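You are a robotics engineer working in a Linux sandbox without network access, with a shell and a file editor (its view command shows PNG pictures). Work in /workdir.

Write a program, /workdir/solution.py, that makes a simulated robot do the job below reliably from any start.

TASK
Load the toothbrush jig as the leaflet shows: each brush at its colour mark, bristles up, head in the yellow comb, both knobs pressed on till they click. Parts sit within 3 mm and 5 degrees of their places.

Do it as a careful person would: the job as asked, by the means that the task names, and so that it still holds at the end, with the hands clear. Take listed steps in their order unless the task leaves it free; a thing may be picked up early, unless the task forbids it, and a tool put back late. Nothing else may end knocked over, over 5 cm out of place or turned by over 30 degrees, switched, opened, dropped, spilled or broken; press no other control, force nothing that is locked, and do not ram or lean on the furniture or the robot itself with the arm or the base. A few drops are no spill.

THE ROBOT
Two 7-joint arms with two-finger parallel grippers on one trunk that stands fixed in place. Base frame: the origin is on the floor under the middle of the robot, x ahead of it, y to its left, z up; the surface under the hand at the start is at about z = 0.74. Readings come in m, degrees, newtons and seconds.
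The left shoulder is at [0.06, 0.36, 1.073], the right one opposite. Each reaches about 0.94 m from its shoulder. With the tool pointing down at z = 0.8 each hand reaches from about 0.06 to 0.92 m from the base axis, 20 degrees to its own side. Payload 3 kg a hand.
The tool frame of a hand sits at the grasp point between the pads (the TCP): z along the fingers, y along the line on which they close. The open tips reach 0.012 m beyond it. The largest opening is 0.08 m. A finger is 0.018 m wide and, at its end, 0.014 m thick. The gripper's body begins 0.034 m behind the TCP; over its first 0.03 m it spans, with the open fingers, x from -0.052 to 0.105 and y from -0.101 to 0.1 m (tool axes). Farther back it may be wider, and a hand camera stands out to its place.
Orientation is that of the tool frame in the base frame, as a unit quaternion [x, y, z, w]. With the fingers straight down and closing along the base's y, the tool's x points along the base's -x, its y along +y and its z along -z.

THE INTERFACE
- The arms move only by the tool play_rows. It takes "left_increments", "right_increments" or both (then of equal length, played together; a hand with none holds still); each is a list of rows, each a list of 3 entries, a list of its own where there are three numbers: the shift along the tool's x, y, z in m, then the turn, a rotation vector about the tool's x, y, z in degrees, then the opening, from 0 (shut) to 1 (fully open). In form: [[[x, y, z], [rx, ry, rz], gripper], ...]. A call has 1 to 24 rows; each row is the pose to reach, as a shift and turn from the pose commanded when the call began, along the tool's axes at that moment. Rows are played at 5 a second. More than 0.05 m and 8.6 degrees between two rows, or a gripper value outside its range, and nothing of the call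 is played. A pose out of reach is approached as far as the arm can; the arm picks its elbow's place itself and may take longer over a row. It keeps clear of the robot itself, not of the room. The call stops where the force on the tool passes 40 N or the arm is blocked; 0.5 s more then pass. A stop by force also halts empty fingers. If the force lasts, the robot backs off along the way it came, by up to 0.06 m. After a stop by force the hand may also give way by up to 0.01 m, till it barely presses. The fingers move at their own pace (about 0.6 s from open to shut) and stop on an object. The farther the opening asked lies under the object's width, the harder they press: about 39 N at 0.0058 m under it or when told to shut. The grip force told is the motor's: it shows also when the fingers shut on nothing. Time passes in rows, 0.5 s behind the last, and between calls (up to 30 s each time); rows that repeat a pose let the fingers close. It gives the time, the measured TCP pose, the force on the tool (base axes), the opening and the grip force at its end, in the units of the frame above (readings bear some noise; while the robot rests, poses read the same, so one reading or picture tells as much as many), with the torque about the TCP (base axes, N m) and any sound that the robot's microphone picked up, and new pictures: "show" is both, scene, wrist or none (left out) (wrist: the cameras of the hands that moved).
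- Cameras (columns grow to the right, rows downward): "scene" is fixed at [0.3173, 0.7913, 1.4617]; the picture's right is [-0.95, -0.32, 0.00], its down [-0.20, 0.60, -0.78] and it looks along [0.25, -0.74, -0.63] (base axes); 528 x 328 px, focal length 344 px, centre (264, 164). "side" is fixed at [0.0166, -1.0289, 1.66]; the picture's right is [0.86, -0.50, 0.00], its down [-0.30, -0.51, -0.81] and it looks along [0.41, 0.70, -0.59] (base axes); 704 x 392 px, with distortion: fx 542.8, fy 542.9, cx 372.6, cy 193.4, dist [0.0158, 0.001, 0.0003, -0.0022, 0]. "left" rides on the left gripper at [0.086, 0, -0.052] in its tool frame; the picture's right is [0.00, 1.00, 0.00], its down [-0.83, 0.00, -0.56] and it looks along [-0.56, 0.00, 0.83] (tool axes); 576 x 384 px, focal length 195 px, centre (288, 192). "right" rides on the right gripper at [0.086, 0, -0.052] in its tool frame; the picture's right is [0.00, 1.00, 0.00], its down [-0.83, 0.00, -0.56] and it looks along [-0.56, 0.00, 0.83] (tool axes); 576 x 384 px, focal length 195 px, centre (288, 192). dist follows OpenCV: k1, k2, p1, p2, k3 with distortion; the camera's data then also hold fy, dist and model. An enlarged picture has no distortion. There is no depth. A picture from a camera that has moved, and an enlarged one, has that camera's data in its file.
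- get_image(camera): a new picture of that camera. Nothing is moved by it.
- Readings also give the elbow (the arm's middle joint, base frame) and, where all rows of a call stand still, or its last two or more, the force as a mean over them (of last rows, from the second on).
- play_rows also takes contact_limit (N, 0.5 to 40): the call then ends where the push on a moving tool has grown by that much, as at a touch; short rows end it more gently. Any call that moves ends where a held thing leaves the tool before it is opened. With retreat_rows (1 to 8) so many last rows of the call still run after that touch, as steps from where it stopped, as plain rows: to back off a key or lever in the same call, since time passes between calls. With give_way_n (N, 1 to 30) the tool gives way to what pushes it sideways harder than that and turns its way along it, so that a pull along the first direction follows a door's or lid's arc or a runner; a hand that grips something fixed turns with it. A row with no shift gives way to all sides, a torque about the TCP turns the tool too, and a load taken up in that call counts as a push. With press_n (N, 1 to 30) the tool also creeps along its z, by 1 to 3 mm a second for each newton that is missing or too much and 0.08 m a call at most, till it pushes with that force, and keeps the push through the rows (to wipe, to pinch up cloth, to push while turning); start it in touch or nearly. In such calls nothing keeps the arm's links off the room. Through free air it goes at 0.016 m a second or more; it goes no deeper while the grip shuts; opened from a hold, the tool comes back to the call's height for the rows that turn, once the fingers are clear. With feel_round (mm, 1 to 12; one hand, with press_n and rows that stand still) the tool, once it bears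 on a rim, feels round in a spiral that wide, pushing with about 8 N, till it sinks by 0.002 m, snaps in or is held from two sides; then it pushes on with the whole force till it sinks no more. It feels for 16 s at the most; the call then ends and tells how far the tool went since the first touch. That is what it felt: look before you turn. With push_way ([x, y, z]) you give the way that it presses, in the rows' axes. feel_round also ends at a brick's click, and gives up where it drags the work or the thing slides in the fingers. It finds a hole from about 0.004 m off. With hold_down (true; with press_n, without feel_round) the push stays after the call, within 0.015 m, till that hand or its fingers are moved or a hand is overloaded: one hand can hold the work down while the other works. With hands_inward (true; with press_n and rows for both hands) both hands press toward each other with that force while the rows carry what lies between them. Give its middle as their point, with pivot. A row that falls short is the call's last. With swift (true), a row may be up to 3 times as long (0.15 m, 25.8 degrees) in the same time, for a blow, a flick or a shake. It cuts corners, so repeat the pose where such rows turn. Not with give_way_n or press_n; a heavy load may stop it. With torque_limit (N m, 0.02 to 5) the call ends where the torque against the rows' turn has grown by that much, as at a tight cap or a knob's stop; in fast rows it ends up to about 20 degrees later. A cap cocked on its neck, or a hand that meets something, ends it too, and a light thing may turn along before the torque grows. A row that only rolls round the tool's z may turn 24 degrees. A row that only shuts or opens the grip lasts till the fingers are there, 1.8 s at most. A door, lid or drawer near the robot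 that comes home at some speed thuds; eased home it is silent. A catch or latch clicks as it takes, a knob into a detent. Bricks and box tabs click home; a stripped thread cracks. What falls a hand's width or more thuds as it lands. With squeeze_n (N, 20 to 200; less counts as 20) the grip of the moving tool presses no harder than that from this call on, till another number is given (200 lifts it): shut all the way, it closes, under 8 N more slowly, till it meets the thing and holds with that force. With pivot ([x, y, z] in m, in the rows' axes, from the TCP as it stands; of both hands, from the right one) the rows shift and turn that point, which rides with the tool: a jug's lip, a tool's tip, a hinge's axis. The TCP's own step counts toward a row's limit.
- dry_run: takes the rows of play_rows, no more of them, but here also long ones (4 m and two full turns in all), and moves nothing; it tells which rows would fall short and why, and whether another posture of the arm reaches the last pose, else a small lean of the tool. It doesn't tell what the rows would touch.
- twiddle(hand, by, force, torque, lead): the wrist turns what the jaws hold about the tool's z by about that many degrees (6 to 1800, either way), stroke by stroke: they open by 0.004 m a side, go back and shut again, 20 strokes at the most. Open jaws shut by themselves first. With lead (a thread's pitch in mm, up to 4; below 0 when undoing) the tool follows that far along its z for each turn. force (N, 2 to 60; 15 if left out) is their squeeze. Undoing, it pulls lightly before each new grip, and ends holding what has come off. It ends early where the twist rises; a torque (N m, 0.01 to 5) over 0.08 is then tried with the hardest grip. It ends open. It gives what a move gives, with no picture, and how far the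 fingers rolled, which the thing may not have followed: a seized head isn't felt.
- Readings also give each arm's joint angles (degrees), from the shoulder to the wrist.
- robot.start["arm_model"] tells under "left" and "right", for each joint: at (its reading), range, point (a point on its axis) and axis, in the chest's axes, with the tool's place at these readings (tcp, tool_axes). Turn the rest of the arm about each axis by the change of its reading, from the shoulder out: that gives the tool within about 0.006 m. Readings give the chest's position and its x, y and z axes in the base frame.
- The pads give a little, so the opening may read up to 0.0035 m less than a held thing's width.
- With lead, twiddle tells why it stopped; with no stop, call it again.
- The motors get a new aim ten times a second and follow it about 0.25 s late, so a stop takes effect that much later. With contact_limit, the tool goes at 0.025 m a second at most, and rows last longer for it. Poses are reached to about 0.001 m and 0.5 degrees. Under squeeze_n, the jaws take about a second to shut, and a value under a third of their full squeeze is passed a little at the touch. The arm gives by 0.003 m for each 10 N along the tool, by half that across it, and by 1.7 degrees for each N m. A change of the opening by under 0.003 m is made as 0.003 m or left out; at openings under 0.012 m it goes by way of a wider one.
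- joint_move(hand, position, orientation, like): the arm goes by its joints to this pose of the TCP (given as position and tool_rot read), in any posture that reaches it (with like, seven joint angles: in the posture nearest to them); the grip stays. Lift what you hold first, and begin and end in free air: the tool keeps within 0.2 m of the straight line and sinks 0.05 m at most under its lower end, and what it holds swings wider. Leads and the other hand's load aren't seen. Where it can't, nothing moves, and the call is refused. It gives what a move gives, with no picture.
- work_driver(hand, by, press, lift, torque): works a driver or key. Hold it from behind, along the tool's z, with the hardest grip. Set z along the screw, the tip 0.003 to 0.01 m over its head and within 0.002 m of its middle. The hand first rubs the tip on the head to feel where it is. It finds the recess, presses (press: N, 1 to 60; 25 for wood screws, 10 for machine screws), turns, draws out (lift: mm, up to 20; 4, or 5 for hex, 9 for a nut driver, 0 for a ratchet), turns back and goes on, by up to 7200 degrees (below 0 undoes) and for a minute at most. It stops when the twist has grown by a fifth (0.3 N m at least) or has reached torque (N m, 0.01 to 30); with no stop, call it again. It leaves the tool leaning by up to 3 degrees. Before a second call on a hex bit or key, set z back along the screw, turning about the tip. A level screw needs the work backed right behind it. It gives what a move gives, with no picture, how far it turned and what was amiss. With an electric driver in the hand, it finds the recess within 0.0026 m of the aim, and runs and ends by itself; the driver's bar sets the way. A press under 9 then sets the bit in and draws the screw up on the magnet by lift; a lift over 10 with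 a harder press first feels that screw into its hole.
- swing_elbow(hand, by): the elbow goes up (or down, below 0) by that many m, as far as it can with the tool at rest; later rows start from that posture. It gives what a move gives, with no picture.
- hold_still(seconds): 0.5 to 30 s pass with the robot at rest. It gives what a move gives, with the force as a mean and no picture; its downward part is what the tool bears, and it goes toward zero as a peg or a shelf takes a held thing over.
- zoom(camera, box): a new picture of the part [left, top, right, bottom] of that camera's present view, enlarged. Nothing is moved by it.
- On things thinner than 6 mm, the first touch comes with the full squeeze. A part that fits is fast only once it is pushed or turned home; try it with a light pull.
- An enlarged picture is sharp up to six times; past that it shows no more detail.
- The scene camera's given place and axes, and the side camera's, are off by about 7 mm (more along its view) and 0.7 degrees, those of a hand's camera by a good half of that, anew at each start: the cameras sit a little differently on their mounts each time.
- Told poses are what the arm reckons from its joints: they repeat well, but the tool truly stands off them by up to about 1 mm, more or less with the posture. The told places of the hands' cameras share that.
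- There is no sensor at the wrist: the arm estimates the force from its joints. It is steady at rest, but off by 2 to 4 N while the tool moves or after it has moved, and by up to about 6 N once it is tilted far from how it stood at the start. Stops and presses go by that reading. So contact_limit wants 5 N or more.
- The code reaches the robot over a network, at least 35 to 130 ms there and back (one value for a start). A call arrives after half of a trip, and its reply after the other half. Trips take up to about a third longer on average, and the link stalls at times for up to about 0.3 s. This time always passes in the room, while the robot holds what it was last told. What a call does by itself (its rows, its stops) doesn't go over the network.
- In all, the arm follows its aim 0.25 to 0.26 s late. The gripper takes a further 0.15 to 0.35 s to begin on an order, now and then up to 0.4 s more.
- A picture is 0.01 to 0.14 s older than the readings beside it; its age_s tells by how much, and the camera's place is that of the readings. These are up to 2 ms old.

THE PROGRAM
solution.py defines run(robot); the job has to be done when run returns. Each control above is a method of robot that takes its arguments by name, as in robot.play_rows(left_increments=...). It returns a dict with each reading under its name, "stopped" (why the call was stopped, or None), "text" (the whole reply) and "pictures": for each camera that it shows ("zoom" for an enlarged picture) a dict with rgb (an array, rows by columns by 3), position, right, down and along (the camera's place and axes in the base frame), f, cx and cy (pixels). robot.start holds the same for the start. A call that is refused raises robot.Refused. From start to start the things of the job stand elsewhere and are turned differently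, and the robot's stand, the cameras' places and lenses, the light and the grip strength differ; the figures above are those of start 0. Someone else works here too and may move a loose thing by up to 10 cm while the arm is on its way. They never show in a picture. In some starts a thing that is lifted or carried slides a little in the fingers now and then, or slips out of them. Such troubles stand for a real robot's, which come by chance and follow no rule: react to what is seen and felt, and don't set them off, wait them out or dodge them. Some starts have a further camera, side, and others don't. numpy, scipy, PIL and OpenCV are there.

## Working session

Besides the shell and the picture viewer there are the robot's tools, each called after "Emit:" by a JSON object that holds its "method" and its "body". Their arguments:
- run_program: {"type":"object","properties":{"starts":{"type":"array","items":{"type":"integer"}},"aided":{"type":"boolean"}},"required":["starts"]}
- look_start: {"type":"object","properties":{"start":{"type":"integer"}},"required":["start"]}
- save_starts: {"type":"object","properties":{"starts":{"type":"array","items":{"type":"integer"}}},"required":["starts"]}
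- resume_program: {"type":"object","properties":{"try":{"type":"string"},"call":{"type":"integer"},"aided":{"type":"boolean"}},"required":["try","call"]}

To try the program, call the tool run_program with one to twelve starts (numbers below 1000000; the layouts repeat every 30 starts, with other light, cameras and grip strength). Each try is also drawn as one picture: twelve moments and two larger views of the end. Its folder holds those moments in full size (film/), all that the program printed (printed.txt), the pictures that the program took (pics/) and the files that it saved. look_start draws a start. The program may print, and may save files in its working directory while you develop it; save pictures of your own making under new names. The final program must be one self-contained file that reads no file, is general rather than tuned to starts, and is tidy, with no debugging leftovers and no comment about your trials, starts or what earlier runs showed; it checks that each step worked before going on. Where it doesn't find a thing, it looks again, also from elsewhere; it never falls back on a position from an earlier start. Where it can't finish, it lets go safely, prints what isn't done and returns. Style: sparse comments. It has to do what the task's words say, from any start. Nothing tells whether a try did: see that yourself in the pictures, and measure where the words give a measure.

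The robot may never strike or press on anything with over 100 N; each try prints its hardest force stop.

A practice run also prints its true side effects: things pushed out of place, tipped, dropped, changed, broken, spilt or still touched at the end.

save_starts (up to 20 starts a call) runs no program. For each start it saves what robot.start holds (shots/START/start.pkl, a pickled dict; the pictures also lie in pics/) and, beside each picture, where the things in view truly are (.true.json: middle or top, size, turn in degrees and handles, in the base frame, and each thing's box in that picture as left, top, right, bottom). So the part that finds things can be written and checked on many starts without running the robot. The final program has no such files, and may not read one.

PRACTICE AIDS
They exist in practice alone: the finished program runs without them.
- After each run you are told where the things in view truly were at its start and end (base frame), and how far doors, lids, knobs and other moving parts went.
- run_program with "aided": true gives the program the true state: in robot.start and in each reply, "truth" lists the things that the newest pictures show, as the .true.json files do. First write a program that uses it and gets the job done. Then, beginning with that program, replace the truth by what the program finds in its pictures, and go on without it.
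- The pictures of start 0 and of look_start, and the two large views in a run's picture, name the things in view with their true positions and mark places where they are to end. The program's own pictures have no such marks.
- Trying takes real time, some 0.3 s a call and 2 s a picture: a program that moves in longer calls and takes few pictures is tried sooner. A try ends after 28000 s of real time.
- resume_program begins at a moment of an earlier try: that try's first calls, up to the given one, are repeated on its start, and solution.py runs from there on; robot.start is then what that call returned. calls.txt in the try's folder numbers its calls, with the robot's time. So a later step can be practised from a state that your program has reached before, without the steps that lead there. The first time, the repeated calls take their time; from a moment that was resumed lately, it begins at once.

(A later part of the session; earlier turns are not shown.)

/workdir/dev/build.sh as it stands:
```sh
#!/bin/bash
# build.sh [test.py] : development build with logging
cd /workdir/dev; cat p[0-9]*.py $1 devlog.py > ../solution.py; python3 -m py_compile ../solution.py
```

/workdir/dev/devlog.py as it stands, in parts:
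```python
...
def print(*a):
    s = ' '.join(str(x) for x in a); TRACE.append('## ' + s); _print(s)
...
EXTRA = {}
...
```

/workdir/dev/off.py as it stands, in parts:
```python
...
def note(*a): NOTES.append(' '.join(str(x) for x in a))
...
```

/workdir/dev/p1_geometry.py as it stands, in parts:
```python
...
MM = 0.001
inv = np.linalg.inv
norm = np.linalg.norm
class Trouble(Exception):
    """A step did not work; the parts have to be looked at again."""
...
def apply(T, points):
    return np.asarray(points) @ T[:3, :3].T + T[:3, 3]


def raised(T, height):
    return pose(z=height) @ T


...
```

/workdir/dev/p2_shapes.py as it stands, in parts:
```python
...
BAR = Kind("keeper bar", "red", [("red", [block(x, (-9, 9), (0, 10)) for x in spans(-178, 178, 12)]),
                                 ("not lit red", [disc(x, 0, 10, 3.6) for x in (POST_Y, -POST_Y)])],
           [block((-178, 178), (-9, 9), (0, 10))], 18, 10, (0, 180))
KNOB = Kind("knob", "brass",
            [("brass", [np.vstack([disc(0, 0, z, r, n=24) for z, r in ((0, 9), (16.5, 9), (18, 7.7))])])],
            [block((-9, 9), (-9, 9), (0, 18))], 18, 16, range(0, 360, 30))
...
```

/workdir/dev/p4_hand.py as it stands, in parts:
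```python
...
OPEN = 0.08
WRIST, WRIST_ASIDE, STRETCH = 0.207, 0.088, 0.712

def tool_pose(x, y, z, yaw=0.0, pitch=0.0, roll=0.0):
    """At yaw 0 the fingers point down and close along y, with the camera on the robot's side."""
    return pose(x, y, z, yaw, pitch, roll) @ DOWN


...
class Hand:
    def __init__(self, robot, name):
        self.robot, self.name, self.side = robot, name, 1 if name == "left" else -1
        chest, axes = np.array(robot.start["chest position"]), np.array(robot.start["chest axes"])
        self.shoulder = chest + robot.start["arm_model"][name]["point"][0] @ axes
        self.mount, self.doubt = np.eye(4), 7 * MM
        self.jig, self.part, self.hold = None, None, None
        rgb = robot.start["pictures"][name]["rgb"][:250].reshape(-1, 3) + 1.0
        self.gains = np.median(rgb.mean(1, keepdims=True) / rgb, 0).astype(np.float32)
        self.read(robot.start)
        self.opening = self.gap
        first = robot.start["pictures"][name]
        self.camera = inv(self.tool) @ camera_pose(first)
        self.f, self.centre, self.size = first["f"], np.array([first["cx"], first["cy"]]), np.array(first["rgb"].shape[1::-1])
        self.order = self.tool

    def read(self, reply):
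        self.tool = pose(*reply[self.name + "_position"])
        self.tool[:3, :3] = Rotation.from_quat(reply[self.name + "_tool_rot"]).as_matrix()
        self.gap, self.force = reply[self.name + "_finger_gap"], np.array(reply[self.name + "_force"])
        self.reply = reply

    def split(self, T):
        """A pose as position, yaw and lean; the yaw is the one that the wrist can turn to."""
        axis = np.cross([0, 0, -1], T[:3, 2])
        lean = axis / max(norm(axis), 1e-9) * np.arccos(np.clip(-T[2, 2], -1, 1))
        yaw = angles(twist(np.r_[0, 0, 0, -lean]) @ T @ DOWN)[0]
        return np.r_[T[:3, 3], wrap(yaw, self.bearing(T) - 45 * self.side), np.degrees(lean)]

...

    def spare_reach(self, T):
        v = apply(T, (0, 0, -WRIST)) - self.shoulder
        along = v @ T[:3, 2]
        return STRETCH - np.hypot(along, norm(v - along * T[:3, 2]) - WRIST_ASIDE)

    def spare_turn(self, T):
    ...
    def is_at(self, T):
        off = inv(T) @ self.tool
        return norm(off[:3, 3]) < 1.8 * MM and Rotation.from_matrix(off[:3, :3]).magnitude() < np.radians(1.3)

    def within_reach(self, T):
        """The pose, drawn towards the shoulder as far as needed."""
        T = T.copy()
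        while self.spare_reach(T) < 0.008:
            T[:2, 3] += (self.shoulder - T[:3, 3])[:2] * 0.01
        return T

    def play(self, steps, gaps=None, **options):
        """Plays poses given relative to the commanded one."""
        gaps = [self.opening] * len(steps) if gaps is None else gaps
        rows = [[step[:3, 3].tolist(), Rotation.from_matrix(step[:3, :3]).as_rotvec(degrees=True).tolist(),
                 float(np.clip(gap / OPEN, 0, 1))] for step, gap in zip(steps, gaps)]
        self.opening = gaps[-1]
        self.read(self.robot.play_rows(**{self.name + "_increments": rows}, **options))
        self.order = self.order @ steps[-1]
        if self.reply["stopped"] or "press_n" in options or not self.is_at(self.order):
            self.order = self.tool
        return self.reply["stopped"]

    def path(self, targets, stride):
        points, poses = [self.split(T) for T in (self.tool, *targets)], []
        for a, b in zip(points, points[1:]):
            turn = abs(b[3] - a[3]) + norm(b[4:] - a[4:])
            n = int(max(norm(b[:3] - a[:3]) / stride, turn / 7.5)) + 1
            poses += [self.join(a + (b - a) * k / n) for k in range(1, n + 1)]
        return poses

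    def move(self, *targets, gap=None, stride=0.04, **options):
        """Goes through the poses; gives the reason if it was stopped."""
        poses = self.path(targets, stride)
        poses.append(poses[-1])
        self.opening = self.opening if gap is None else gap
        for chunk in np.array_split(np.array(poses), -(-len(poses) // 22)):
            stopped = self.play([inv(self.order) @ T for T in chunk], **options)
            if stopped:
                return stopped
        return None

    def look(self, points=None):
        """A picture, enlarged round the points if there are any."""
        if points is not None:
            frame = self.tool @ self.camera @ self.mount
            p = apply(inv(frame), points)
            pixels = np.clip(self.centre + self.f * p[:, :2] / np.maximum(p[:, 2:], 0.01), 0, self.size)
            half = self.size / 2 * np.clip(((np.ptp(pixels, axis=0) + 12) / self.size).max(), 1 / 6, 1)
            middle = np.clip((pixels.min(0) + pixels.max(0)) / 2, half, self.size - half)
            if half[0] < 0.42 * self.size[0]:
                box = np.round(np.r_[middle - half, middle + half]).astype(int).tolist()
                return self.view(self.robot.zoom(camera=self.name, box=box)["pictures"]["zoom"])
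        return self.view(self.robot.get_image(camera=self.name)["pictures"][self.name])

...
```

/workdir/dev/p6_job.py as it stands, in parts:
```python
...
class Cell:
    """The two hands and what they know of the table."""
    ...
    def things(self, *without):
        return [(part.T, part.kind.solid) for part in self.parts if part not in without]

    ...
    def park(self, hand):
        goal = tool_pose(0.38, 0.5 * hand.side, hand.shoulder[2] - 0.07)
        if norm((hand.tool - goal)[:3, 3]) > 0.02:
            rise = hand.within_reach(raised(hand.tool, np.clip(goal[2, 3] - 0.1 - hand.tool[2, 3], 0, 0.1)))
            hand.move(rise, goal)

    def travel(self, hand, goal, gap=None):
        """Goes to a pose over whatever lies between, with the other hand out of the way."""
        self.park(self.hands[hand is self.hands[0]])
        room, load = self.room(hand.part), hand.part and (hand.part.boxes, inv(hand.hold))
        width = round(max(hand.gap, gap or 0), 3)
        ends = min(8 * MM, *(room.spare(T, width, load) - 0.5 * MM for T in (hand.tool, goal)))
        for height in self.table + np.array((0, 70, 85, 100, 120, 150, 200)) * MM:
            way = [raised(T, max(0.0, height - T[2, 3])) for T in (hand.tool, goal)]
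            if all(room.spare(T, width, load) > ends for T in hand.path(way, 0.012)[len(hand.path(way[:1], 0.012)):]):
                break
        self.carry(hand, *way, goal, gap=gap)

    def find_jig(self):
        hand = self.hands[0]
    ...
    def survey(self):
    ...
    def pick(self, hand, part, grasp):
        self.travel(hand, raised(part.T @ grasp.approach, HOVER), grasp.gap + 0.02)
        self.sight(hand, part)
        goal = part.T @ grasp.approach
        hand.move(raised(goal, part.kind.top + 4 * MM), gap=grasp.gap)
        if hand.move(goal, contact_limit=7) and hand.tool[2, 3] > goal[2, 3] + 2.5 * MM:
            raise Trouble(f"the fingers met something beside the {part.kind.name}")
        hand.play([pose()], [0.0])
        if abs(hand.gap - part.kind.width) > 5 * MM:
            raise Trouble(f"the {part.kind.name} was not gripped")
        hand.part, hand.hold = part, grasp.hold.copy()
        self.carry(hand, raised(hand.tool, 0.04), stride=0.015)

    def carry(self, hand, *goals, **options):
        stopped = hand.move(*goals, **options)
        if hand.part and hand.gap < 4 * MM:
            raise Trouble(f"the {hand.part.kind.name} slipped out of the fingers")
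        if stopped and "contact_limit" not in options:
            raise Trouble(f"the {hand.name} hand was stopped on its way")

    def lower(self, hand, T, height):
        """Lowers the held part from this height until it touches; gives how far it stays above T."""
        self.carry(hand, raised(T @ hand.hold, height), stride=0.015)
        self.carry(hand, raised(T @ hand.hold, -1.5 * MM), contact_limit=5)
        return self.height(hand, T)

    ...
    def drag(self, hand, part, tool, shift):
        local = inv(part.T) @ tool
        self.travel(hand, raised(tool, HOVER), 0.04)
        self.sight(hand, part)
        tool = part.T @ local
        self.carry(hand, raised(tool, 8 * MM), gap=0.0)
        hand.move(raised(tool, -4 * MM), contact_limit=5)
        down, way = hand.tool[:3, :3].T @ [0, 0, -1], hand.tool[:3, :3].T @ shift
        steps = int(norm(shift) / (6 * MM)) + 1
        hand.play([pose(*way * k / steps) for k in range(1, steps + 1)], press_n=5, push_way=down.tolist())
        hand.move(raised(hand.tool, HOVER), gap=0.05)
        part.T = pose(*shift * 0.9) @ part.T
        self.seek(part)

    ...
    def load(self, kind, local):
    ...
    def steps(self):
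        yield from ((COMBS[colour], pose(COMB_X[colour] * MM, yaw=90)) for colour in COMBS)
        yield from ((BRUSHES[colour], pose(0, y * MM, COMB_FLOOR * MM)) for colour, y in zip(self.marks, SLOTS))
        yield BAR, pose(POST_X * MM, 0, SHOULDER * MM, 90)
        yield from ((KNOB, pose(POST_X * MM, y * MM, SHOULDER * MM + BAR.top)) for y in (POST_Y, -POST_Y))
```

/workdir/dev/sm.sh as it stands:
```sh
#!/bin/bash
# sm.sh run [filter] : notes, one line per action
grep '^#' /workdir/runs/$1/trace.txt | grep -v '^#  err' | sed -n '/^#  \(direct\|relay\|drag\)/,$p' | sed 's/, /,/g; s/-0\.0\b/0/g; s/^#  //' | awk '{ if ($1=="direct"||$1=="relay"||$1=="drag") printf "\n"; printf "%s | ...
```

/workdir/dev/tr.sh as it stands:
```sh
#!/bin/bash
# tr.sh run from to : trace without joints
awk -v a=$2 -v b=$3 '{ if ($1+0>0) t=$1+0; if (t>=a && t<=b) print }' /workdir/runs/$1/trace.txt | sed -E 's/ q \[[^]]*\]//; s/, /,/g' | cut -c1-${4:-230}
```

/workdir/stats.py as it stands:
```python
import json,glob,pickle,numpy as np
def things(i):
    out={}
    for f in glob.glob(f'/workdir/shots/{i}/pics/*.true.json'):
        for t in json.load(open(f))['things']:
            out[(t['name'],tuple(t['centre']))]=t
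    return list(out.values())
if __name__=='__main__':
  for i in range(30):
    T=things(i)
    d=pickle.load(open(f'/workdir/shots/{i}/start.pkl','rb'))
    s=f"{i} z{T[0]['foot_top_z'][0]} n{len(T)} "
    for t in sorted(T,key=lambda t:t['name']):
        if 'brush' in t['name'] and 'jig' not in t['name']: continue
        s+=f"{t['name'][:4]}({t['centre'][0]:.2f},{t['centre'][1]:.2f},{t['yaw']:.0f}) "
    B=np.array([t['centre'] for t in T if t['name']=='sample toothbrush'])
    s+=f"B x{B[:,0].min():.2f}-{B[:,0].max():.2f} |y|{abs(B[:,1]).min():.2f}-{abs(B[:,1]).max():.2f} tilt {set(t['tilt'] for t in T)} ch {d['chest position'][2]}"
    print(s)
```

Emit:
{"method": "run_program", "body": {"starts": [2]}}

```text
start 2: the program ran to its end; ended at 46 s after 19 calls; force stops 0; side effects: none; picture: runs/016_start2/film.png
truly, at the start (base frame, m): handle comb middle [0.439, -0.021, 0.753], turned 76.0 degrees; neck comb middle [0.817, -0.002, 0.753], turned 96.0 degrees; sample toothbrush middle [0.43, 0.319, 0.749], turned -65.0 degrees; sample toothbrush middle [0.47, -0.334, 0.749], turned 85.0 degrees; sample toothbrush middle [0.659, 0.385, 0.749], turned 94.0 degrees; sample toothbrush middle [0.579, -0.234, 0.749], turned 83.0 degrees; sample toothbrush middle [0.825, 0.378, 0.749], turned 78.0 degrees; sample toothbrush middle [0.769, -0.289, 0.749], turned -116.0 degrees; sample toothbrush middle [0.557, 0.419, 0.749], turned 65.0 degrees; sample toothbrush middle [0.915, -0.27, 0.749], turned -114.0 degrees; sample toothbrush middle [0.674, -0.252, 0.749], turned -77.0 degrees; sample toothbrush middle [0.749, 0.42, 0.749], turned -103.0 degrees; keeper bar middle [0.869, 0.026, 0.745], turned -90.0 degrees; push knob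 middle [0.49, 0.165, 0.749], turned -42.0 degrees; push knob middle [0.532, -0.154, 0.749], turned 138.0 degrees
truly, at the end (base frame, m): handle comb middle [0.439, -0.021, 0.753], turned 76.0 degrees; neck comb middle [0.817, -0.002, 0.753], turned 96.0 degrees; sample toothbrush middle [0.43, 0.319, 0.749], turned -65.0 degrees; sample toothbrush middle [0.47, -0.334, 0.749], turned 85.0 degrees; sample toothbrush middle [0.659, 0.385, 0.749], turned 94.0 degrees; sample toothbrush middle [0.579, -0.234, 0.749], turned 83.0 degrees; sample toothbrush middle [0.825, 0.378, 0.749], turned 78.0 degrees; sample toothbrush middle [0.769, -0.289, 0.749], turned -116.0 degrees; sample toothbrush middle [0.557, 0.419, 0.749], turned 65.0 degrees; sample toothbrush middle [0.915, -0.27, 0.749], turned -114.0 degrees; sample toothbrush middle [0.674, -0.252, 0.749], turned -77.0 degrees; sample toothbrush middle [0.749, 0.42, 0.749], turned -103.0 degrees; keeper bar middle [0.869, 0.026, 0.745], turned -90.0 degrees; push knob middle [0.49, 0.165, 0.749], turned -42.0 degrees; push knob middle [0.532, -0.154, 0.749], turned 138.0 degrees
a 6.6 [468.7, -341.6, 850.3, 84.88, 7.79, -0.02] [10.0, 4.0, -7.0, 153.0, -17.0, 25.0, -66.0] [0.104, 0.008, 0.309] []
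b 10.2 [670.3, 152.1, 870.5, -0.12, -8.26, 0.01] [44.0, 57.0, -5.0, 62.0, -2.0, 55.0, 42.0] [0.228, 0.21, 0.103] []
swing 0.3 11.2 [670.5, 151.6, 870.5, -0.01, -8.26, 0.12] [44.0, 57.0, -5.0, 62.0, -2.0, 55.0, 42.0] [0.228, 0.209, 0.104] ['right hand out of reach, approached as far as the arm can: row 1']
b 12.2 [670.4, 151.2, 880.1, -0.01, -8.26, 0.12] [44.0, 56.0, -5.0, 62.0, -2.0, 56.0, 42.0] [0.227, 0.208, 0.108] []
swing -0.05 14.1 [671.7, 150.7, 879.7, -0.13, -8.14, 0.24] [70.0, 71.0, -56.0, 59.0, 52.0, 66.0, 23.0] [0.173, 0.27, 0.061] []
b 15.1 [670.8, 151.7, 870.8, -0.01, -8.15, 0.12] [70.0, 71.0, -56.0, 59.0, 52.0, 66.0, 23.0] [0.173, 0.271, 0.057] []
swing 0.1 17.0 [671.1, 152.2, 870.5, 0.0, -8.26, 0.0] [49.0, 58.0, -14.0, 61.0, 7.0, 56.0, 39.0] [0.218, 0.222, 0.1] ['right hand out of reach, approached as far as the arm can: row 1']
a 20.6 [469.1, -340.9, 850.2, 85.03, 8.03, -0.1] [18.0, 4.0, -15.0, 153.0, -17.0, 25.0, -66.0] [0.104, 0.012, 0.309] []
swing 0.3 21.5 [469.1, -340.8, 850.3, 85.03, 8.03, -0.1] [18.0, 4.0, -15.0, 153.0, -17.0, 25.0, -66.0] [0.104, 0.012, 0.309] ['right hand out of reach, approached as far as the arm can: row 1']
b 25.2 [671.2, 152.5, 870.3, 0.13, -8.02, -0.24] [48.0, 58.0, -11.0, 61.0, 5.0, 56.0, 40.0] [0.221, 0.219, 0.099] []
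jm 26.3 [671.5, 152.8, 870.4, 0.13, -8.15, -0.24] [43.0, 58.0, -4.0, 60.0, -3.0, 56.0, 43.0] [0.23, 0.209, 0.1] []
p 31.1 [499.8, -620.6, 950.4, 0.0, -0.11, -0.11] [-4.0, 4.0, -26.0, 134.0, 2.0, 43.0, -32.0] [0.092, -0.044, 0.31] []
p 32.6 [449.5, -700.6, 930.4, 0.0, -0.11, -0.23] [-11.0, 8.0, -30.0, 133.0, 6.0, 40.0, -45.0] [0.103, -0.062, 0.304] []
p 36.0 [419.8, -200.0, 950.0, 0.0, -0.0, -0.23] [18.0, -15.0, 6.0, 155.0, 2.0, 40.0, 22.0] [-0.006, 0.007, 0.326] []
p 37.8 [419.1, -360.1, 860.4, 0.0, -0.11, -0.11] [7.0, -5.0, -8.0, 164.0, -2.0, 21.0, 2.0] [0.054, -0.004, 0.322] []
p 39.8 [600.1, -360.2, 980.4, 0.0, -0.0, -0.23] [7.0, 5.0, -7.0, 126.0, 1.0, 48.0, -0.0] [0.11, 0.003, 0.308] []
p 44.6 [349.4, -361.1, 841.0, 0.0, 0.23, 0.0] [114.0, 50.0, -91.0, 168.0, 79.0, 51.0, -50.0] [-0.024, 0.252, 0.207] []
swing 0.3 46.3 [349.4, -360.3, 840.9, 0.0, 0.23, 0.0] [129.0, 17.0, -114.0, 172.0, 47.0, 22.0, -32.0] [0.019, 0.095, 0.312] ['right hand out of reach, approached as far as the arm can: row 1']
real 19 cpu 0
```

```bash
cd /workdir/dev; ./sm.sh 014_start2; ./tr.sh 014_start2 186 198; cat vf.py; python3 vf.py 014_start2 | tail -42 | head -30
```

```text
direct blue comb right 0 0 0 0.02 | S 0.91 [-0.0,-0.4,0.0,-0.2,0] | gauge 0.89 [0.0,-0.1,-0.9,-0.0,0.0] | gauge 0.9 [-0.0,-0.0,0.0,-0.1,-0.0] | aim 0.85 [0.1,0.1,-0.2,0.0,0] | off [0.6,-0.5,3.9,-0.2,-0.3,-0.4] | off [0.4,-0.8,1.1,-0.0,-0.0,-0.4] | check 0.87 [0.1,-0.4,0.4,0.1,0.0] | 
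relay yellow comb right -100 -16 -5 0.02 [420.0,10.0,740.1,120.0,0] | S 0.92 [-0.0,-0.0,0.0,-0.1,0] | gauge 0.89 [0.7,0.4,0.9,0.1,-0.3] | off [1.1,0.1,1.5,-0.1,-0.5,-0.2] | 
direct yellow comb left 0 0 0 0.02 | S 0.86 [1.2,0.1,0.0,-0.1,0] | gauge 0.87 [-0.4,-0.1,-0.2,-0.0,0.2] | gauge 0.89 [0.1,-0.1,0.1,0,-0.0] | aim 0.85 [0.1,-0.1,0.8,0.0,0] | off [-0.4,-0.2,3.1,0.2,-0.2,-0.1] | off [-0.5,-1.0,-1.1,0.2,-0.2,-0.0] | check 0.87 [1.0,-1.0,0.7,-0.0,-0.5] | 
direct green left -15 0 0 0.02 | S 0.92 [1.5,0.7,0.0,0.0,0] | gauge 0.78 [2.1,0.3,-0.5,0.5,-0.7] | aim 0.9 [0.8,0.3,0.0,0.3,0] | off [2.1,-0.7,1.2,0.0,-0.3,-0.2] | check 0.92 [2.3,-0.5,-1.6,-0.6,-0.4] | 
direct green right -8 -8 0 0.02 | S 0.92 [2.0,-0.3,0.0,-0.3,0] | gauge 0.83 [1.3,0.0,0.1,-0.1,0.0] | aim 0.93 [0.4,0.1,0.0,0.0,0] | off [-2.6,0.0,4.2,-0.1,0.6,-0.1] | check 0.92 [-3.1,0.3,2.0,0.0,2.3] | 
direct pink left -8 0 0 0.02 | S 0.9 [-1.2,-0.7,0.0,-1.0,0] | gauge 0.89 [0.0,-0.1,1.3,-0.3,-0.2] | aim 0.78 [0.6,0.0,0.0,0.2,0] | off [0.7,0,0.5,0.0,0.0,-0.0] | check 0.91 [0.6,0.0,0.4,0.0,0.5] | 
direct white left -8 0 0 0.02 | S 0.88 [-0.7,0.1,0.0,0.3,0] | gauge 0.8 [0.1,-0.1,0.5,0.0,-0.6] | aim 0.76 [0.8,0.2,0.0,0.2,0] | off [0.1,0.1,0.4,-0.1,-0.0,-0.0] | check 0.82 [-0.4,0.0,-0.5,-0.0,0.5] | 
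direct white left -8 0 0 0.02 | S 0.88 [-1.3,0.1,0.0,0.3,0] | gauge 0.8 [-0.0,-0.2,0.6,-0.3,-0.4] | aim 0.74 [0.6,0.1,0.0,0.2,0] | off [0.4,-0.1,0.1,-0.1,-0.1,-0.2] | check 0.82 [0.2,0.0,-0.2,-0.2,0.4] | 
direct white right -8 0 0 0.02 | S 0.96 [1.6,0.1,0.0,-1.7,0] | gauge 0.81 [0.2,0.0,1.5,0.0,-1.6] | aim 0.85 [0.6,-0.3,0.0,0.0,0] | off [-6.9,-18.5,29.0,5.0,-1.8,-0.0] | check 0.19 [-5.0,-0.8,2.4,-0.9,-5.0] | 
direct white right -8 0 0 0.02 | S 0.89 [-0.7,-1.2,0.0,-0.4,0] | 

186.4 r [467.9,-340.8,793.5] [85.5,8.0,-0.6] gap 11.3 grip 22.1 F [1.0,-1.0,-0.6] M [0.1,0.03,0.18] v35 
#  err order -1.0 0.3 -0.7 -0.0 -0.08 -0.08 -1.0 0.3 -0.7
190.4 r [671.4,152.8,801.6] [0.3,0.0,-7.7] gap 11.3 grip 22.3 F [0.0,0.8,-0.5] M [-0.16,-0.16,0.21] v35 
#  err order -2.99 1.18 -1.19 0.29 0.01 0.32 -2.99 1.18 -1.19
#  gauge green brush 0.83 [1.37,0.03,0.12,-0.16,0.0,-0.0]
#  aim 0.93 [0.46,0.18,0.0,0.09,-0.0,0.0]
191.7 r [670.3,152.5,792.6] [0.3,0.0,-7.7] gap 11.3 grip 22.3 F [0.9,0.0,-0.6] M [-0.02,-0.19,0.19] v36 
#  err order -3.02 0.78 -1.08 0.14 0.01 0.3 -3.02 0.78 -1.08
193.1 r [670.8,151.8,785.0] [0.1,-0.1,-7.3] gap 11.3 grip 22.3 F [0.6,-0.3,-0.7] M [-0.02,-0.19,0.24] v36 stopped in row 2 (right hand): the force on the tool changed by as much as was asked; the commanded pose now lies on the row
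#  off [-2.68,0.04,4.21,-0.1,0.64,-0.11]
194.4 r [671.0,152.0,785.2] [0.1,-0.1,-7.3] gap 15.3 grip 0.1 F [0.8,0.7,-0.4] M [-0.11,-0.17,0.18] v36 
195.8 r [670.9,152.9,810.1] [0.1,-0.1,-7.3] gap 15.3 grip 0.2 F [1.4,-0.3,-2.1] M [0.22,-0.18,0.17] v36 
#  err order -0.1 0.9 -0.1 0.0 0.0 0.0 -0.1 0.9 -0.1
197.3 r [670.9,153.2,840.6] [0.1,-0.1,-7.3] gap 45.4 grip 0.1 F [0.1,1.4,0.3] M [0.01,-0.29,0.08] v36 
#  err order 0.0 0.3 0.5 0.0 0.0 0.0 -0.0 0.3 0.5
#  check green brush 0.92 [-3.12,0.35,2.0,0.03,2.33,0.0]
#  direct pink brush left -8 0 0 0.025
from off import *
V,EX=loadviews('/workdir/runs/'+sys.argv[1])
if len(sys.argv)==2 or not sys.argv[2].isdigit():
    print(' '.join(f"{i}:{f['kind'][:7]}/{len(f['freedom'])}/v{f['views'][-1]}/{f['a']:.2f}" for i,f in fitlist(EX,(sys.argv+[None])[2]) if f['views'][-1]>21 or len(sys.argv)>3))
else:
    ims=[];lab=[]
    for i in map(int,sys.argv[2:]):
        f=EX['fits'][i]; O,vs,ob=fitargs(V,f)
        O=O or jig_outline('green green pink white white white white pink orange orange'.split())
        for v in vs: ims.append(draw(v,O,f['S'],ob,k=1)); lab.append(f"{i} {f['kind']} v{V.index(v)} {f['a']:.2f}")
    mont(ims,'/workdir/pics/v.png',3 if len(ims)>4 else 2,lab)
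54:blue co/5/v22/0.89 55:blue co/5/v23/0.90 56:jig/4/v23/0.85 57:blue co/5/v24/0.87 58:yellow /3/v25/0.92 59:yellow /5/v26/0.89 60:yellow /3/v27/0.86 61:yellow /5/v28/0.87 62:yellow /5/v29/0.89 63:jig/4/v29/0.85 64:yellow /5/v30/0.87 65:green b/3/v31/0.92 66:green b/5/v32/0.78 67:jig/3/v32/0.90 68:green b/5/v33/0.92 69:green b/3/v34/0.92 70:green b/5/v35/0.83 71:jig/3/v35/0.93 72:green b/5/v36/0.92 73:pink br/3/v37/0.90 74:pink br/5/v38/0.89 75:jig/3/v38/0.78 76:pink br/5/v39/0.91 77:white b/3/v40/0.88 78:white b/5/v41/0.80 79:jig/3/v41/0.76 80:white b/5/v42/0.82 81:white b/3/v43/0.88 82:white b/5/v44/0.80 83:jig/3/v44/0.74 84:white b/5/v45/0.82 85:white b/3/v46/0.96 86:white b/5/v47/0.81 87:jig/3/v47/0.85 88:white b/5/v48/0.19 89:white b/3/v49/0.89
```

```bash
cd /workdir/dev; python3 - <<'E'
s=open('p4_hand.py').read()
s=s.replace('''        self.order = self.order @ steps[-1]
        if self.reply["stopped"] or "press_n" in options or not self.is_at(self.order):
            self.order = self.tool
''','')
s=s.replace('''        self.order = self.tool

''','\n')
s=s.replace("WRIST, WRIST_ASIDE, STRETCH = 0.207, 0.088, 0.712","WRIST, WRIST_ASIDE, FOLDED, STRETCHED = 0.207, 0.088, 0.235, 0.712")
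s=s.replace('''    def spare_reach(self, T):
        v = apply(T, (0, 0, -WRIST)) - self.shoulder
        along = v @ T[:3, 2]
        return STRETCH - np.hypot(along, norm(v - along * T[:3, 2]) - WRIST_ASIDE)
''','''    def span(self, T):
        """The distance from the shoulder to the wrist."""
        v = apply(T, (0, 0, -WRIST)) - self.shoulder
        along = v @ T[:3, 2]
        return np.hypot(along, norm(v - along * T[:3, 2]) - WRIST_ASIDE)

    def spare_reach(self, T):
        span = self.span(T)
        return min(STRETCHED - span, span - FOLDED)
''')
s=s.replace('''        """The pose, drawn towards the shoulder as far as needed."""
        T = T.copy()
        while self.spare_reach(T) < 0.008:
            T[:2, 3] += (self.shoulder - T[:3, 3])[:2] * 0.01
        return T
''','''        """The pose, shifted along the arm as far as needed."""
        T = T.copy()
        while self.spare_reach(T) < 0.008:
            T[:2, 3] += (self.shoulder - T[:3, 3])[:2] * np.copysign(0.01, self.span(T) - 0.5)
        return T
''')
a=s.index('    def move(self'); b=s.index('    def look(self')
s=s[:a]+'''    def glide(self, targets, stride, **options):
        poses = self.path(targets, stride)
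        for chunk in np.array_split(np.array(poses + poses[-1:]), len(poses) // 22 + 1):
            if self.play([inv(self.tool) @ T for T in chunk], **options):
                return False
        return True

    def move(self, *targets, gap=None, stride=0.04):
        """Goes through the poses in free air; tells whether it arrived."""
        self.opening = self.opening if gap is None else gap
        return self.glide(targets, stride) and (
            self.is_at(targets[-1]) or self.glide(targets[-1:], stride) and self.is_at(targets[-1]))

    def touch(self, target, force=5):
        """Goes slowly to the pose; tells whether it met something."""
        return not self.glide([target], 0.04, contact_limit=force)

    def unwind(self):
        """Brings an elbow that has drifted sideways back over the arm."""
        q, bearing = self.reply[self.name + "_joint angles"], self.bearing(self.tool)
        if abs(q[2]) > 30:
            like = [-self.side * bearing, abs(q[1]), 0, q[3], 0, abs(q[5]), self.side * (self.split(self.tool)[3] - bearing)]
            note("unwind", self.name, q)
            self.read(self.robot.joint_move(hand=self.name, position=self.tool[:3, 3].tolist(), like=like,
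                                            orientation=Rotation.from_matrix(self.tool[:3, :3]).as_quat().tolist()))

'''+s[b:]
s=s.replace("< 1.8 * MM and","< 1.5 * MM and")
open('p4_hand.py','w').write(s)

s=open('p6_job.py').read()
s=s.replace("goal = tool_pose(0.38, 0.5 * hand.side, hand.shoulder[2] - 0.07)","goal = tool_pose(0.48, 0.64 * hand.side, hand.shoulder[2] - 0.12)")
s=s.replace('''            hand.move(rise, goal)
''','''            hand.move(rise, goal)
            hand.unwind()
''')
s=s.replace('''        self.carry(hand, *way, goal, gap=gap)
''','''        self.carry(hand, *way, goal, gap=gap)
        hand.unwind()
''')
s=s.replace("if hand.move(goal, contact_limit=7) and","if hand.touch(goal, 7) and")
s=s.replace('''        stopped = hand.move(*goals, **options)
        if hand.part and hand.gap < 4 * MM:
            raise Trouble(f"the {hand.part.kind.name} slipped out of the fingers")
        if stopped and "contact_limit" not in options:
            raise Trouble(f"the {hand.name} hand was stopped on its way")
''','''        arrived = hand.move(*goals, **options)
        self.check_grip(hand)
        if not arrived:
            raise Trouble(f"the {hand.name} hand was stopped on its way")

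    @staticmethod
    def check_grip(hand):
        if hand.part and hand.gap < 4 * MM:
            raise Trouble(f"the {hand.part.kind.name} slipped out of the fingers")
''')
s=s.replace('''        self.carry(hand, raised(T @ hand.hold, -1.5 * MM), contact_limit=5)
''','''        hand.touch(raised(T @ hand.hold, -1.5 * MM))
        self.check_grip(hand)
''')
s=s.replace("hand.move(raised(tool, -4 * MM), contact_limit=5)","hand.touch(raised(tool, -4 * MM))")
open('p6_job.py','w').write(s)
E
cat > t_b.py <<'E'


def run(robot):
    c = Cell(robot); c.survey(); EXTRA.update({h.name: (h.jig, h.mount) for h in c.hands})
    try:
        for kind, local in c.steps():
            if kind in (BAR, KNOB):
                c.load(kind, local)
    except Lost as t:
        print('LOST', t)
        return
    for h in c.hands: c.park(h)
E
python3 - <<'E'
import sys; sys.path.insert(0,'/workdir/dev')
from stats import things
for i in range(30):
    print(i,[(t['name'][:4],[round(x,2) for x in t['centre'][:2]],round(t['yaw'])) for t in things(i) if t['name'] in ('keeper bar','neck comb')])
E
./build.sh t_b.py
```

```text
0 [('neck', [0.8, 0.03], 92), ('keep', [0.88, -0.05], -90)]
1 [('neck', [0.81, 0.16], -94), ('keep', [0.88, -0.06], -90)]
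2 [('neck', [0.82, -0.0], 96), ('keep', [0.87, 0.03], -90)]
3 [('neck', [0.81, 0.1], -92), ('keep', [0.88, 0.16], -89)]
4 [('neck', [0.84, 0.13], -89), ('keep', [0.89, 0.15], -86)]
5 [('neck', [0.8, -0.01], -88), ('keep', [0.88, -0.07], -85)]
6 [('neck', [0.82, 0.03], -93), ('keep', [0.87, 0.06], -93)]
7 [('neck', [0.81, -0.05], -92), ('keep', [0.88, -0.05], -90)]
8 [('neck', [0.81, 0.03], 85), ('keep', [0.88, 0.08], -89)]
9 [('neck', [0.81, 0.02], -91), ('keep', [0.88, 0.08], -92)]
10 [('neck', [0.81, -0.09], -97), ('keep', [0.88, -0.08], -93)]
11 [('neck', [0.81, -0.0], -90), ('keep', [0.88, 0.14], 94)]
12 [('neck', [0.81, 0.02], -90), ('keep', [0.87, 0.17], -93)]
13 [('neck', [0.82, -0.02], -90), ('keep', [0.87, 0.04], -91)]
14 [('neck', [0.83, 0.17], 90), ('keep', [0.86, 0.18], -90)]
15 [('neck', [0.8, -0.06], -88), ('keep', [0.87, 0.05], -89)]
16 [('neck', [0.82, -0.02], -93), ('keep', [0.88, -0.05], -90)]
17 [('neck', [0.82, 0.01], -89), ('keep', [0.87, 0.05], -91)]
18 [('neck', [0.88, -0.01], -87), ('keep', [0.8, -0.08], -90)]
19 [('neck', [0.82, -0.02], -92), ('keep', [0.87, -0.07], -89)]
20 [('neck', [0.81, -0.03], -86), ('keep', [0.87, -0.03], -92)]
21 [('neck', [0.83, 0.2], -86), ('keep', [0.89, 0.09], -90)]
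22 [('neck', [0.82, 0.0], -84), ('keep', [0.88, 0.08], -87)]
23 [('neck', [0.83, 0.01], -91), ('keep', [0.88, -0.17], 93)]
24 [('neck', [0.81, 0.02], -92), ('keep', [0.88, 0.05], -90)]
25 [('neck', [0.8, 0.04], -90), ('keep', [0.9, 0.1], -89)]
26 [('neck', [0.82, 0.09], -91), ('keep', [0.87, 0.03], -89)]
27 [('neck', [0.83, -0.05], 88), ('keep', [0.88, -0.12], -90)]
28 [('neck', [0.82, 0.12], -90), ('keep', [0.88, 0.1], -91)]
29 [('neck', [0.82, 0.07], -95), ('keep', [0.88, 0.05], -90)]
```

Emit:
{"method": "run_program", "body": {"starts": [0]}}

```text
start 0: the program ran to its end; ended at 127 s after 65 calls; force stops 0; side effects: none; picture: runs/017_start0/film.png
truly, at the start (base frame, m): handle comb middle [0.387, -0.007, 0.753], turned -99.0 degrees; neck comb middle [0.804, 0.033, 0.753], turned 92.0 degrees; sample toothbrush middle [0.458, 0.307, 0.749], turned 116.0 degrees; sample toothbrush middle [0.477, -0.406, 0.749], turned -124.0 degrees; sample toothbrush middle [0.676, 0.297, 0.749], turned 94.0 degrees; sample toothbrush middle [0.596, -0.355, 0.749], turned 112.0 degrees; sample toothbrush middle [0.89, 0.305, 0.749], turned 14.0 degrees; sample toothbrush middle [0.713, -0.412, 0.749], turned -89.0 degrees; sample toothbrush middle [0.619, 0.36, 0.749], turned 94.0 degrees; sample toothbrush middle [0.841, -0.359, 0.749], turned 147.0 degrees; sample toothbrush middle [0.679, -0.346, 0.749], turned 92.0 degrees; sample toothbrush middle [0.752, 0.312, 0.749], turned -85.0 degrees; keeper bar middle [0.877, -0.05, 0.745], turned -90.0 degrees; push knob middle [0.565, 0.241, 0.749], turned 42.0 degrees; push knob middle [0.414, -0.242, 0.749], turned -73.0 degrees
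truly, at the end (base frame, m): handle comb middle [0.387, -0.007, 0.753], turned -99.0 degrees; neck comb middle [0.796, 0.033, 0.753], turned 90.0 degrees; sample toothbrush middle [0.458, 0.307, 0.749], turned 116.0 degrees; sample toothbrush middle [0.477, -0.406, 0.749], turned -124.0 degrees; sample toothbrush middle [0.676, 0.297, 0.749], turned 94.0 degrees; sample toothbrush middle [0.596, -0.354, 0.749], turned 115.0 degrees; sample toothbrush middle [0.89, 0.305, 0.749], turned 14.0 degrees; sample toothbrush middle [0.713, -0.412, 0.749], turned -89.0 degrees; sample toothbrush middle [0.619, 0.36, 0.749], turned 94.0 degrees; sample toothbrush middle [0.841, -0.359, 0.749], turned 147.0 degrees; sample toothbrush middle [0.679, -0.346, 0.749], turned 92.0 degrees; sample toothbrush middle [0.752, 0.312, 0.749], turned -85.0 degrees; keeper bar middle [0.622, -0.117, 0.755], turned -102.0 degrees; push knob middle [0.565, 0.241, 0.749], turned 42.0 degrees; push knob middle [0.414, -0.242, 0.749], turned -73.0 degrees
the keeper bar slipped out of the fingers
LOST the keeper bar was not found
real 96 cpu 28
```

```bash
cd /workdir/dev; ./sm.sh 017_start0; ./tr.sh 017_start0 72 130 200
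```

```text
drag keeper bar right [881.5,-138.6,764.6,15.0,-24.0,-180.0] [-0.02,-0.08] | S 0.88 [-0.6,2.6,0.0,0.0,0] | keeper bar 1.0 0.98 [861.6,-123.3,740.0,89.4,0] | 
relay keeper bar right -160 -16 -5 0.03 [500.0,-89.7,740.0,90.0,0] | S 0.95 [-0.1,1.3,0.0,0.0,0] | ## the keeper bar slipped out of the fingers | ## LOST the keeper bar was not found | 

79.5 r [670.7,-213.5,904.2] [104.3,3.2,-12.2] gap 40.0 grip 0.1 F [-2.4,-1.0,0.4] M [0.06,-0.16,-0.03] v21 
83.3 r [882.3,-140.1,820.0] [194.8,6.3,-23.2] gap 40.0 grip 0.0 F [-2.3,-0.5,0.1] M [0.12,-0.28,-0.09] v21 
84.3 r [881.5,-139.0,820.0] [194.7,6.1,-23.2] gap 40.0 grip 0.0 F [-2.7,-0.2,0.2] M [0.11,-0.38,-0.09] v21 
#  sight keeper bar 0.88 [875.4,-50.18,740.05,90.2,-0.0,0.0] [-0.65,2.63,0.0,0.04,-0.0,0.0]
85.7 r [879.4,-139.4,772.6] [195.2,6.3,-23.1] gap 0.0 grip 30.6 F [-1.7,-0.6,1.2] M [0.0,-0.16,-0.11] v22 
87.1 r [878.2,-138.3,765.1] [195.2,6.3,-23.1] gap 0.0 grip 30.4 F [-1.9,-0.9,2.4] M [0.17,-0.1,-0.07] v22 stopped in row 2 (right hand): the force on the tool changed by as much as was asked; the comm
90.9 r [855.5,-225.2,765.0] [195.3,6.4,-23.3] gap 0.0 grip 30.2 F [-2.3,0.3,3.2] M [0.15,-0.24,-0.11] v22 
92.1 r [854.8,-225.6,817.6] [195.3,6.4,-23.4] gap 49.9 grip 0.0 F [-2.4,0.1,0.7] M [0.07,-0.24,-0.07] v22 
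93.2 r [856.0,-225.4,820.1] [195.3,6.4,-23.4] gap 49.9 grip 0.1 F [-2.1,0.2,0.4] M [0.1,-0.22,-0.08] v22 
97.4 r [832.6,-180.3,894.8] [91.1,3.3,-10.6] gap 80.0 grip 0.1 F [-1.1,-0.3,-0.5] M [0.02,-0.11,0.01] v22 
101.2 r [811.5,-139.0,959.8] [0.1,-0.5,0.1] gap 80.0 grip 0.1 F [-1.1,-0.1,0.9] M [0.04,-0.14,-0.14] v22 
103.4 r [670.0,-127.9,959.4] [0.1,0.1,0.0] gap 80.0 grip 0.1 F [-0.7,-1.0,1.4] M [0.11,-0.03,0.09] v23 
#  keeper bar 1.0 0.98 [861.67,-123.37,740.01,89.45,-0.0,0.0]
#  relay keeper bar right -160 -16 -5 0.0312 [500.0,-89.71,740.01,90.0,-0.0,0.0]
110.5 r [858.8,-285.8,812.9] [89.6,16.0,-5.2] gap 51.0 grip 0.0 F [-1.5,0.6,1.0] M [-0.24,-0.13,-0.1] v24 
#  sight keeper bar 0.95 [860.34,-123.55,740.05,89.54,-0.0,0.0] [-0.19,1.33,0.0,0.09,-0.0,0.0]
111.9 r [858.9,-285.6,772.3] [90.2,16.1,-5.2] gap 31.0 grip 0.1 F [-0.2,1.3,0.0] M [0.03,0.13,0.01] v25 
113.3 r [857.7,-285.5,757.9] [90.2,16.1,-5.2] gap 31.0 grip 0.0 F [0.0,-1.1,0.8] M [0.13,0.08,0.16] v25 
114.5 r [858.0,-285.6,758.6] [90.2,16.1,-5.2] gap 17.7 grip 39.1 F [0.3,-0.7,2.0] M [0.13,0.11,0.17] v25 
115.9 r [858.0,-285.6,798.1] [90.2,16.0,-5.3] gap 17.7 grip 39.2 F [-0.4,-0.9,-1.3] M [-0.17,0.01,0.0] v25 
119.2 r [499.7,-252.2,824.6] [90.2,15.8,0.3] gap 0.0 grip 29.9 F [-0.5,0.7,0.1] M [-0.06,0.11,0.1] v25 stopped in row 12 (right hand): the held thing left the tool; the commanded pose is now the measu
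## the keeper bar slipped out of the fingers
124.4 r [548.9,-90.6,960.4] [0.0,0.0,0.0] gap 79.5 grip 0.1 F [-0.4,-1.1,1.1] M [0.18,0.12,-0.05] v26 
126.7 r [368.9,-90.0,959.4] [0.0,0.0,0.0] gap 79.5 grip 0.1 F [-1.0,-0.3,0.6] M [0.14,-0.1,0.13] v27 
## LOST the keeper bar was not found
```

View /workdir/runs/017_start0/film.png

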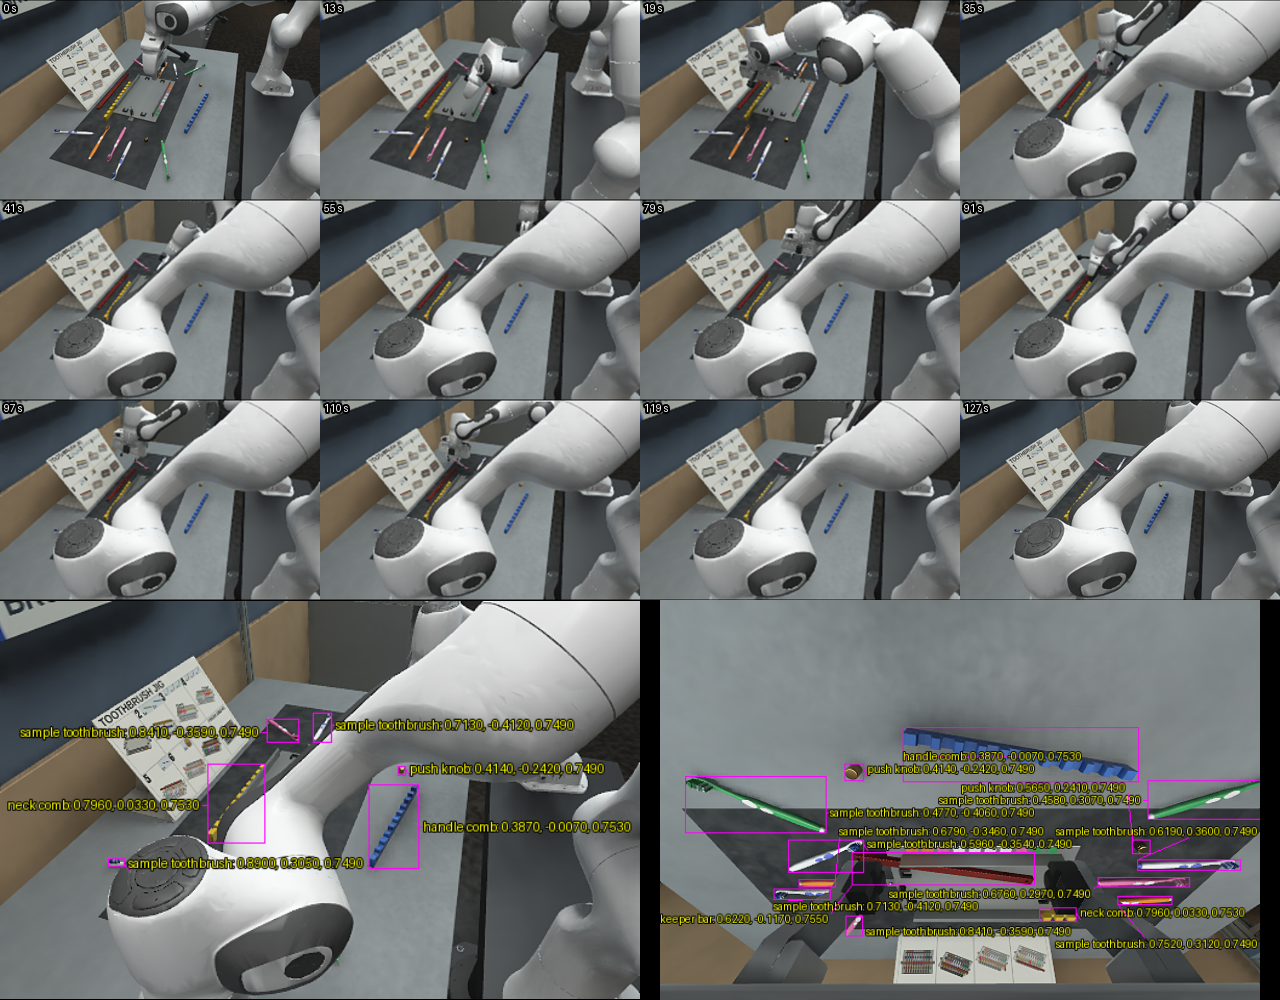

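```bash
cd /workdir/dev; ./sm.sh 012_start0 'keeper'; grep -n "direct keeper\|drag keeper" ../runs/012_start0/trace.txt; awk '/direct keeper/{f=1} f{print; n++} n>22{exit}' ../runs/012_start0/trace.txt | grep -v err | sed -E 's/ q \[[^]]*\]//; s/, /,/g' | cut -c1-170; python3 -c "
from stats import things
print([t for t in things(0) if t['name']=='keeper bar'])"
```

```text
drag keeper bar right [881.3,-179.5,763.8,12.4,-24.0,-180.0] [-0.04,-0.07] | S 0.53 [0.0,1.6,0.0,-0.1,0] | keeper bar 0.83 0.89 [846.2,-152.0,739.2,86.1,0] | 
direct keeper bar right -90 -8 0 0.03 | S 0.81 [-26.7,-0.8,0.0,0.2,0] | gauge 0.49 [2.7,-0.5,-2.3,0.2,-0.9] | gauge 0.53 [0.6,0.5,-0.3,0.0,0.8] | aim 0.65 [0.1,-0.0,0.4,0.0,0] | off [0.4,0.0,0.8,-0.2,-1.0,-0.2] | check 0.7 [-14.0,0.0,6.1,-0.4,-4.1] | 

280:#  drag keeper bar right [881.35, -179.51, 763.88, 12.4, -24.0, -180.0] [-0.045, -0.0779, 0.0]
289:#  direct keeper bar right -90 -8 0 0.03
#  direct keeper bar right -90 -8 0 0.03
422.7 r [839.9,-242.4,808.9] [86.3,8.2,-0.2] gap 49.9 grip 0.1 F [0.2,-0.9,1.2] M [0.06,0.09,0.12] v65 
#  sight keeper bar 0.81 [845.2,-178.78,738.97,86.35,-0.0,0.0] [-26.74,-0.8,0.0,0.2,-0.0,0.0]
424.1 r [839.3,-269.7,767.1] [86.3,7.8,-0.7] gap 29.9 grip 0.2 F [0.2,-0.4,1.3] M [0.03,0.17,0.15] v66 
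425.5 r [839.7,-269.4,753.9] [86.3,8.3,-0.4] gap 29.9 grip 0.0 F [-0.5,-0.4,1.1] M [0.04,0.01,-0.04] v66 
426.7 r [839.8,-269.4,754.1] [86.3,8.3,-0.4] gap 17.7 grip 38.8 F [-0.3,-0.3,1.2] M [0.04,0.0,-0.05] v66 
428.1 r [839.6,-269.5,792.9] [86.3,7.8,-0.4] gap 17.7 grip 38.6 F [0.5,0.6,-1.0] M [-0.3,0.26,-0.01] v66 
430.4 r [689.1,-171.1,854.6] [90.1,8.4,-0.1] gap 17.7 grip 39.0 F [-0.5,-0.2,-0.9] M [-0.26,-0.12,0.12] v66 
#  gauge keeper bar 0.49 [2.79,-0.52,-2.32,0.23,-0.93,-0.0]
432.0 r [688.5,-143.2,831.3] [89.9,7.2,0.2] gap 17.7 grip 38.5 F [0.5,0.4,-0.8] M [-0.3,0.25,-0.08] v67 
#  gauge keeper bar 0.53 [0.6,0.5,-0.31,0.02,0.82,0.0]
#  aim 0.65 [0.12,-0.05,0.48,0.01,-0.0,0.0]
433.3 r [689.6,-143.9,825.0] [90.0,7.4,-0.1] gap 17.7 grip 39.1 F [0.0,0.8,-1.6] M [-0.39,0.16,0.02] v68 
435.3 r [688.5,-144.1,794.7] [89.5,8.9,-0.4] gap 17.7 grip 38.9 F [-0.7,-1.6,1.2] M [0.44,0.11,0.08] v68 
#  off [0.4,0.02,0.82,-0.29,-1.03,-0.29]
436.6 r [688.2,-144.3,793.9] [89.5,8.3,-0.2] gap 23.5 grip 0.0 F [-0.8,-0.4,0.7] M [0.05,0.14,0.13] v68 
438.0 r [688.3,-144.2,819.0] [89.5,8.3,-0.2] gap 23.5 grip 0.0 F [0.2,-0.4,0.4] M [-0.07,0.26,0.08] v68 
439.0 r [688.6,-144.4,849.3] [89.5,8.3,-0.2] gap 44.7 grip 0.0 F [0.0,-1.6,0.8] M [-0.01,0.11,-0.05] v68 
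#  check keeper bar 0.7 [-14.02,0.07,6.19,-0.42,-4.11,0.02]
#  direct knob left 0 0 0 0.03
443.6 r [379.7,-499.5,1003.5] [0.1,-0.1,-0.0] gap 44.7 grip 0.0 F [0.0,-0.7,1.0] M [0.17,0.03,-0.03] v69 
447.2 l [564.6,240.9,807.9] [0.1,-0.0,0.2] gap 49.9 grip 0.1 F [-0.2,0.7,1.0] M [-0.1,-0.15,0.17] v69 
#  sight knob 1.0 [564.78,239.9,739.55,0.0,-0.0,0.0] [-0.01,-0.86,0.0,0.0,-0.0,0.0]
[{'name': 'keeper bar', 'centre': [0.877, -0.05, 0.745], 'size': [0.356, 0.018, 0.01], 'yaw': -90.0, 'tilt': 0, 'foot_top_z': [0.74, 0.75], 'box': [149, 245, 278, 253]}]
```

```bash
cd /workdir/runs; for r in 010_start0 010_start1 010_start2 011_start0 012_start0 013_start1 013_start2 014_start2 017_start0; do echo -n "$r: "; grep -E "^[0-9]" $r/trace.txt 2>/dev/null| sed -E 's/^[0-9.]+ ([lr]) .* gap ([0-9.]+) grip ([0-9.]+) .*/\1 \2 \3/' | awk '$3>5{k=$1" "int($2+0.5); if(k!=p) printf "%s:%s ", k, $3; p=k} $3<=5{p=""}'; echo; done; grep -n -i "slip\|left the tool" */trace.txt | cut -c1-60,150-330; cat 012_start0/calls.txt | head -5; ls 012_start0
```

```text
010_start0: 
010_start1: 
010_start2: 
011_start0: r 14:39.8 l 14:38.6 r 14:39.0 r 0:30.3 
012_start0: r 14:39.2 l 14:38.8 r 14:38.9 l 12:38.4 r 11:38.6 l 11:39.1 l 11:38.6 l 11:39.4 r 11:38.4 r 11:38.7 r 11:39.3 l 11:38.6 r 12:38.7 r 0:30.6 r 18:38.8 l 17:39.5 
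013_start1: 
013_start2: 
014_start2: r 14:22.2 r 14:22.2 l 14:21.9 l 12:21.9 r 11:21.4 l 12:21.5 l 11:21.8 l 12:22.2 l 11:22.0 r 11:22.3 
017_start0: r 0:30.6 r 18:39.1 r 0:29.9 
017_start0/trace.txt:60:119.2 r [499.7, -252.2, 824.6] [90.26, 30, 20, -107] v25 stopped in row 12 (right hand): the held thing left the tool; the commanded pose is now the measured one
017_start0/trace.txt:61:## the keeper bar slipped out of the
1 2.2 s play_rows
2 3.7 s play_rows
3 3.8 s get_image
4 6.3 s play_rows
5 6.5 s zoom
calls.txt
film
film.png
pics
printed.txt
solution.py
trace.txt
views.pkl
```

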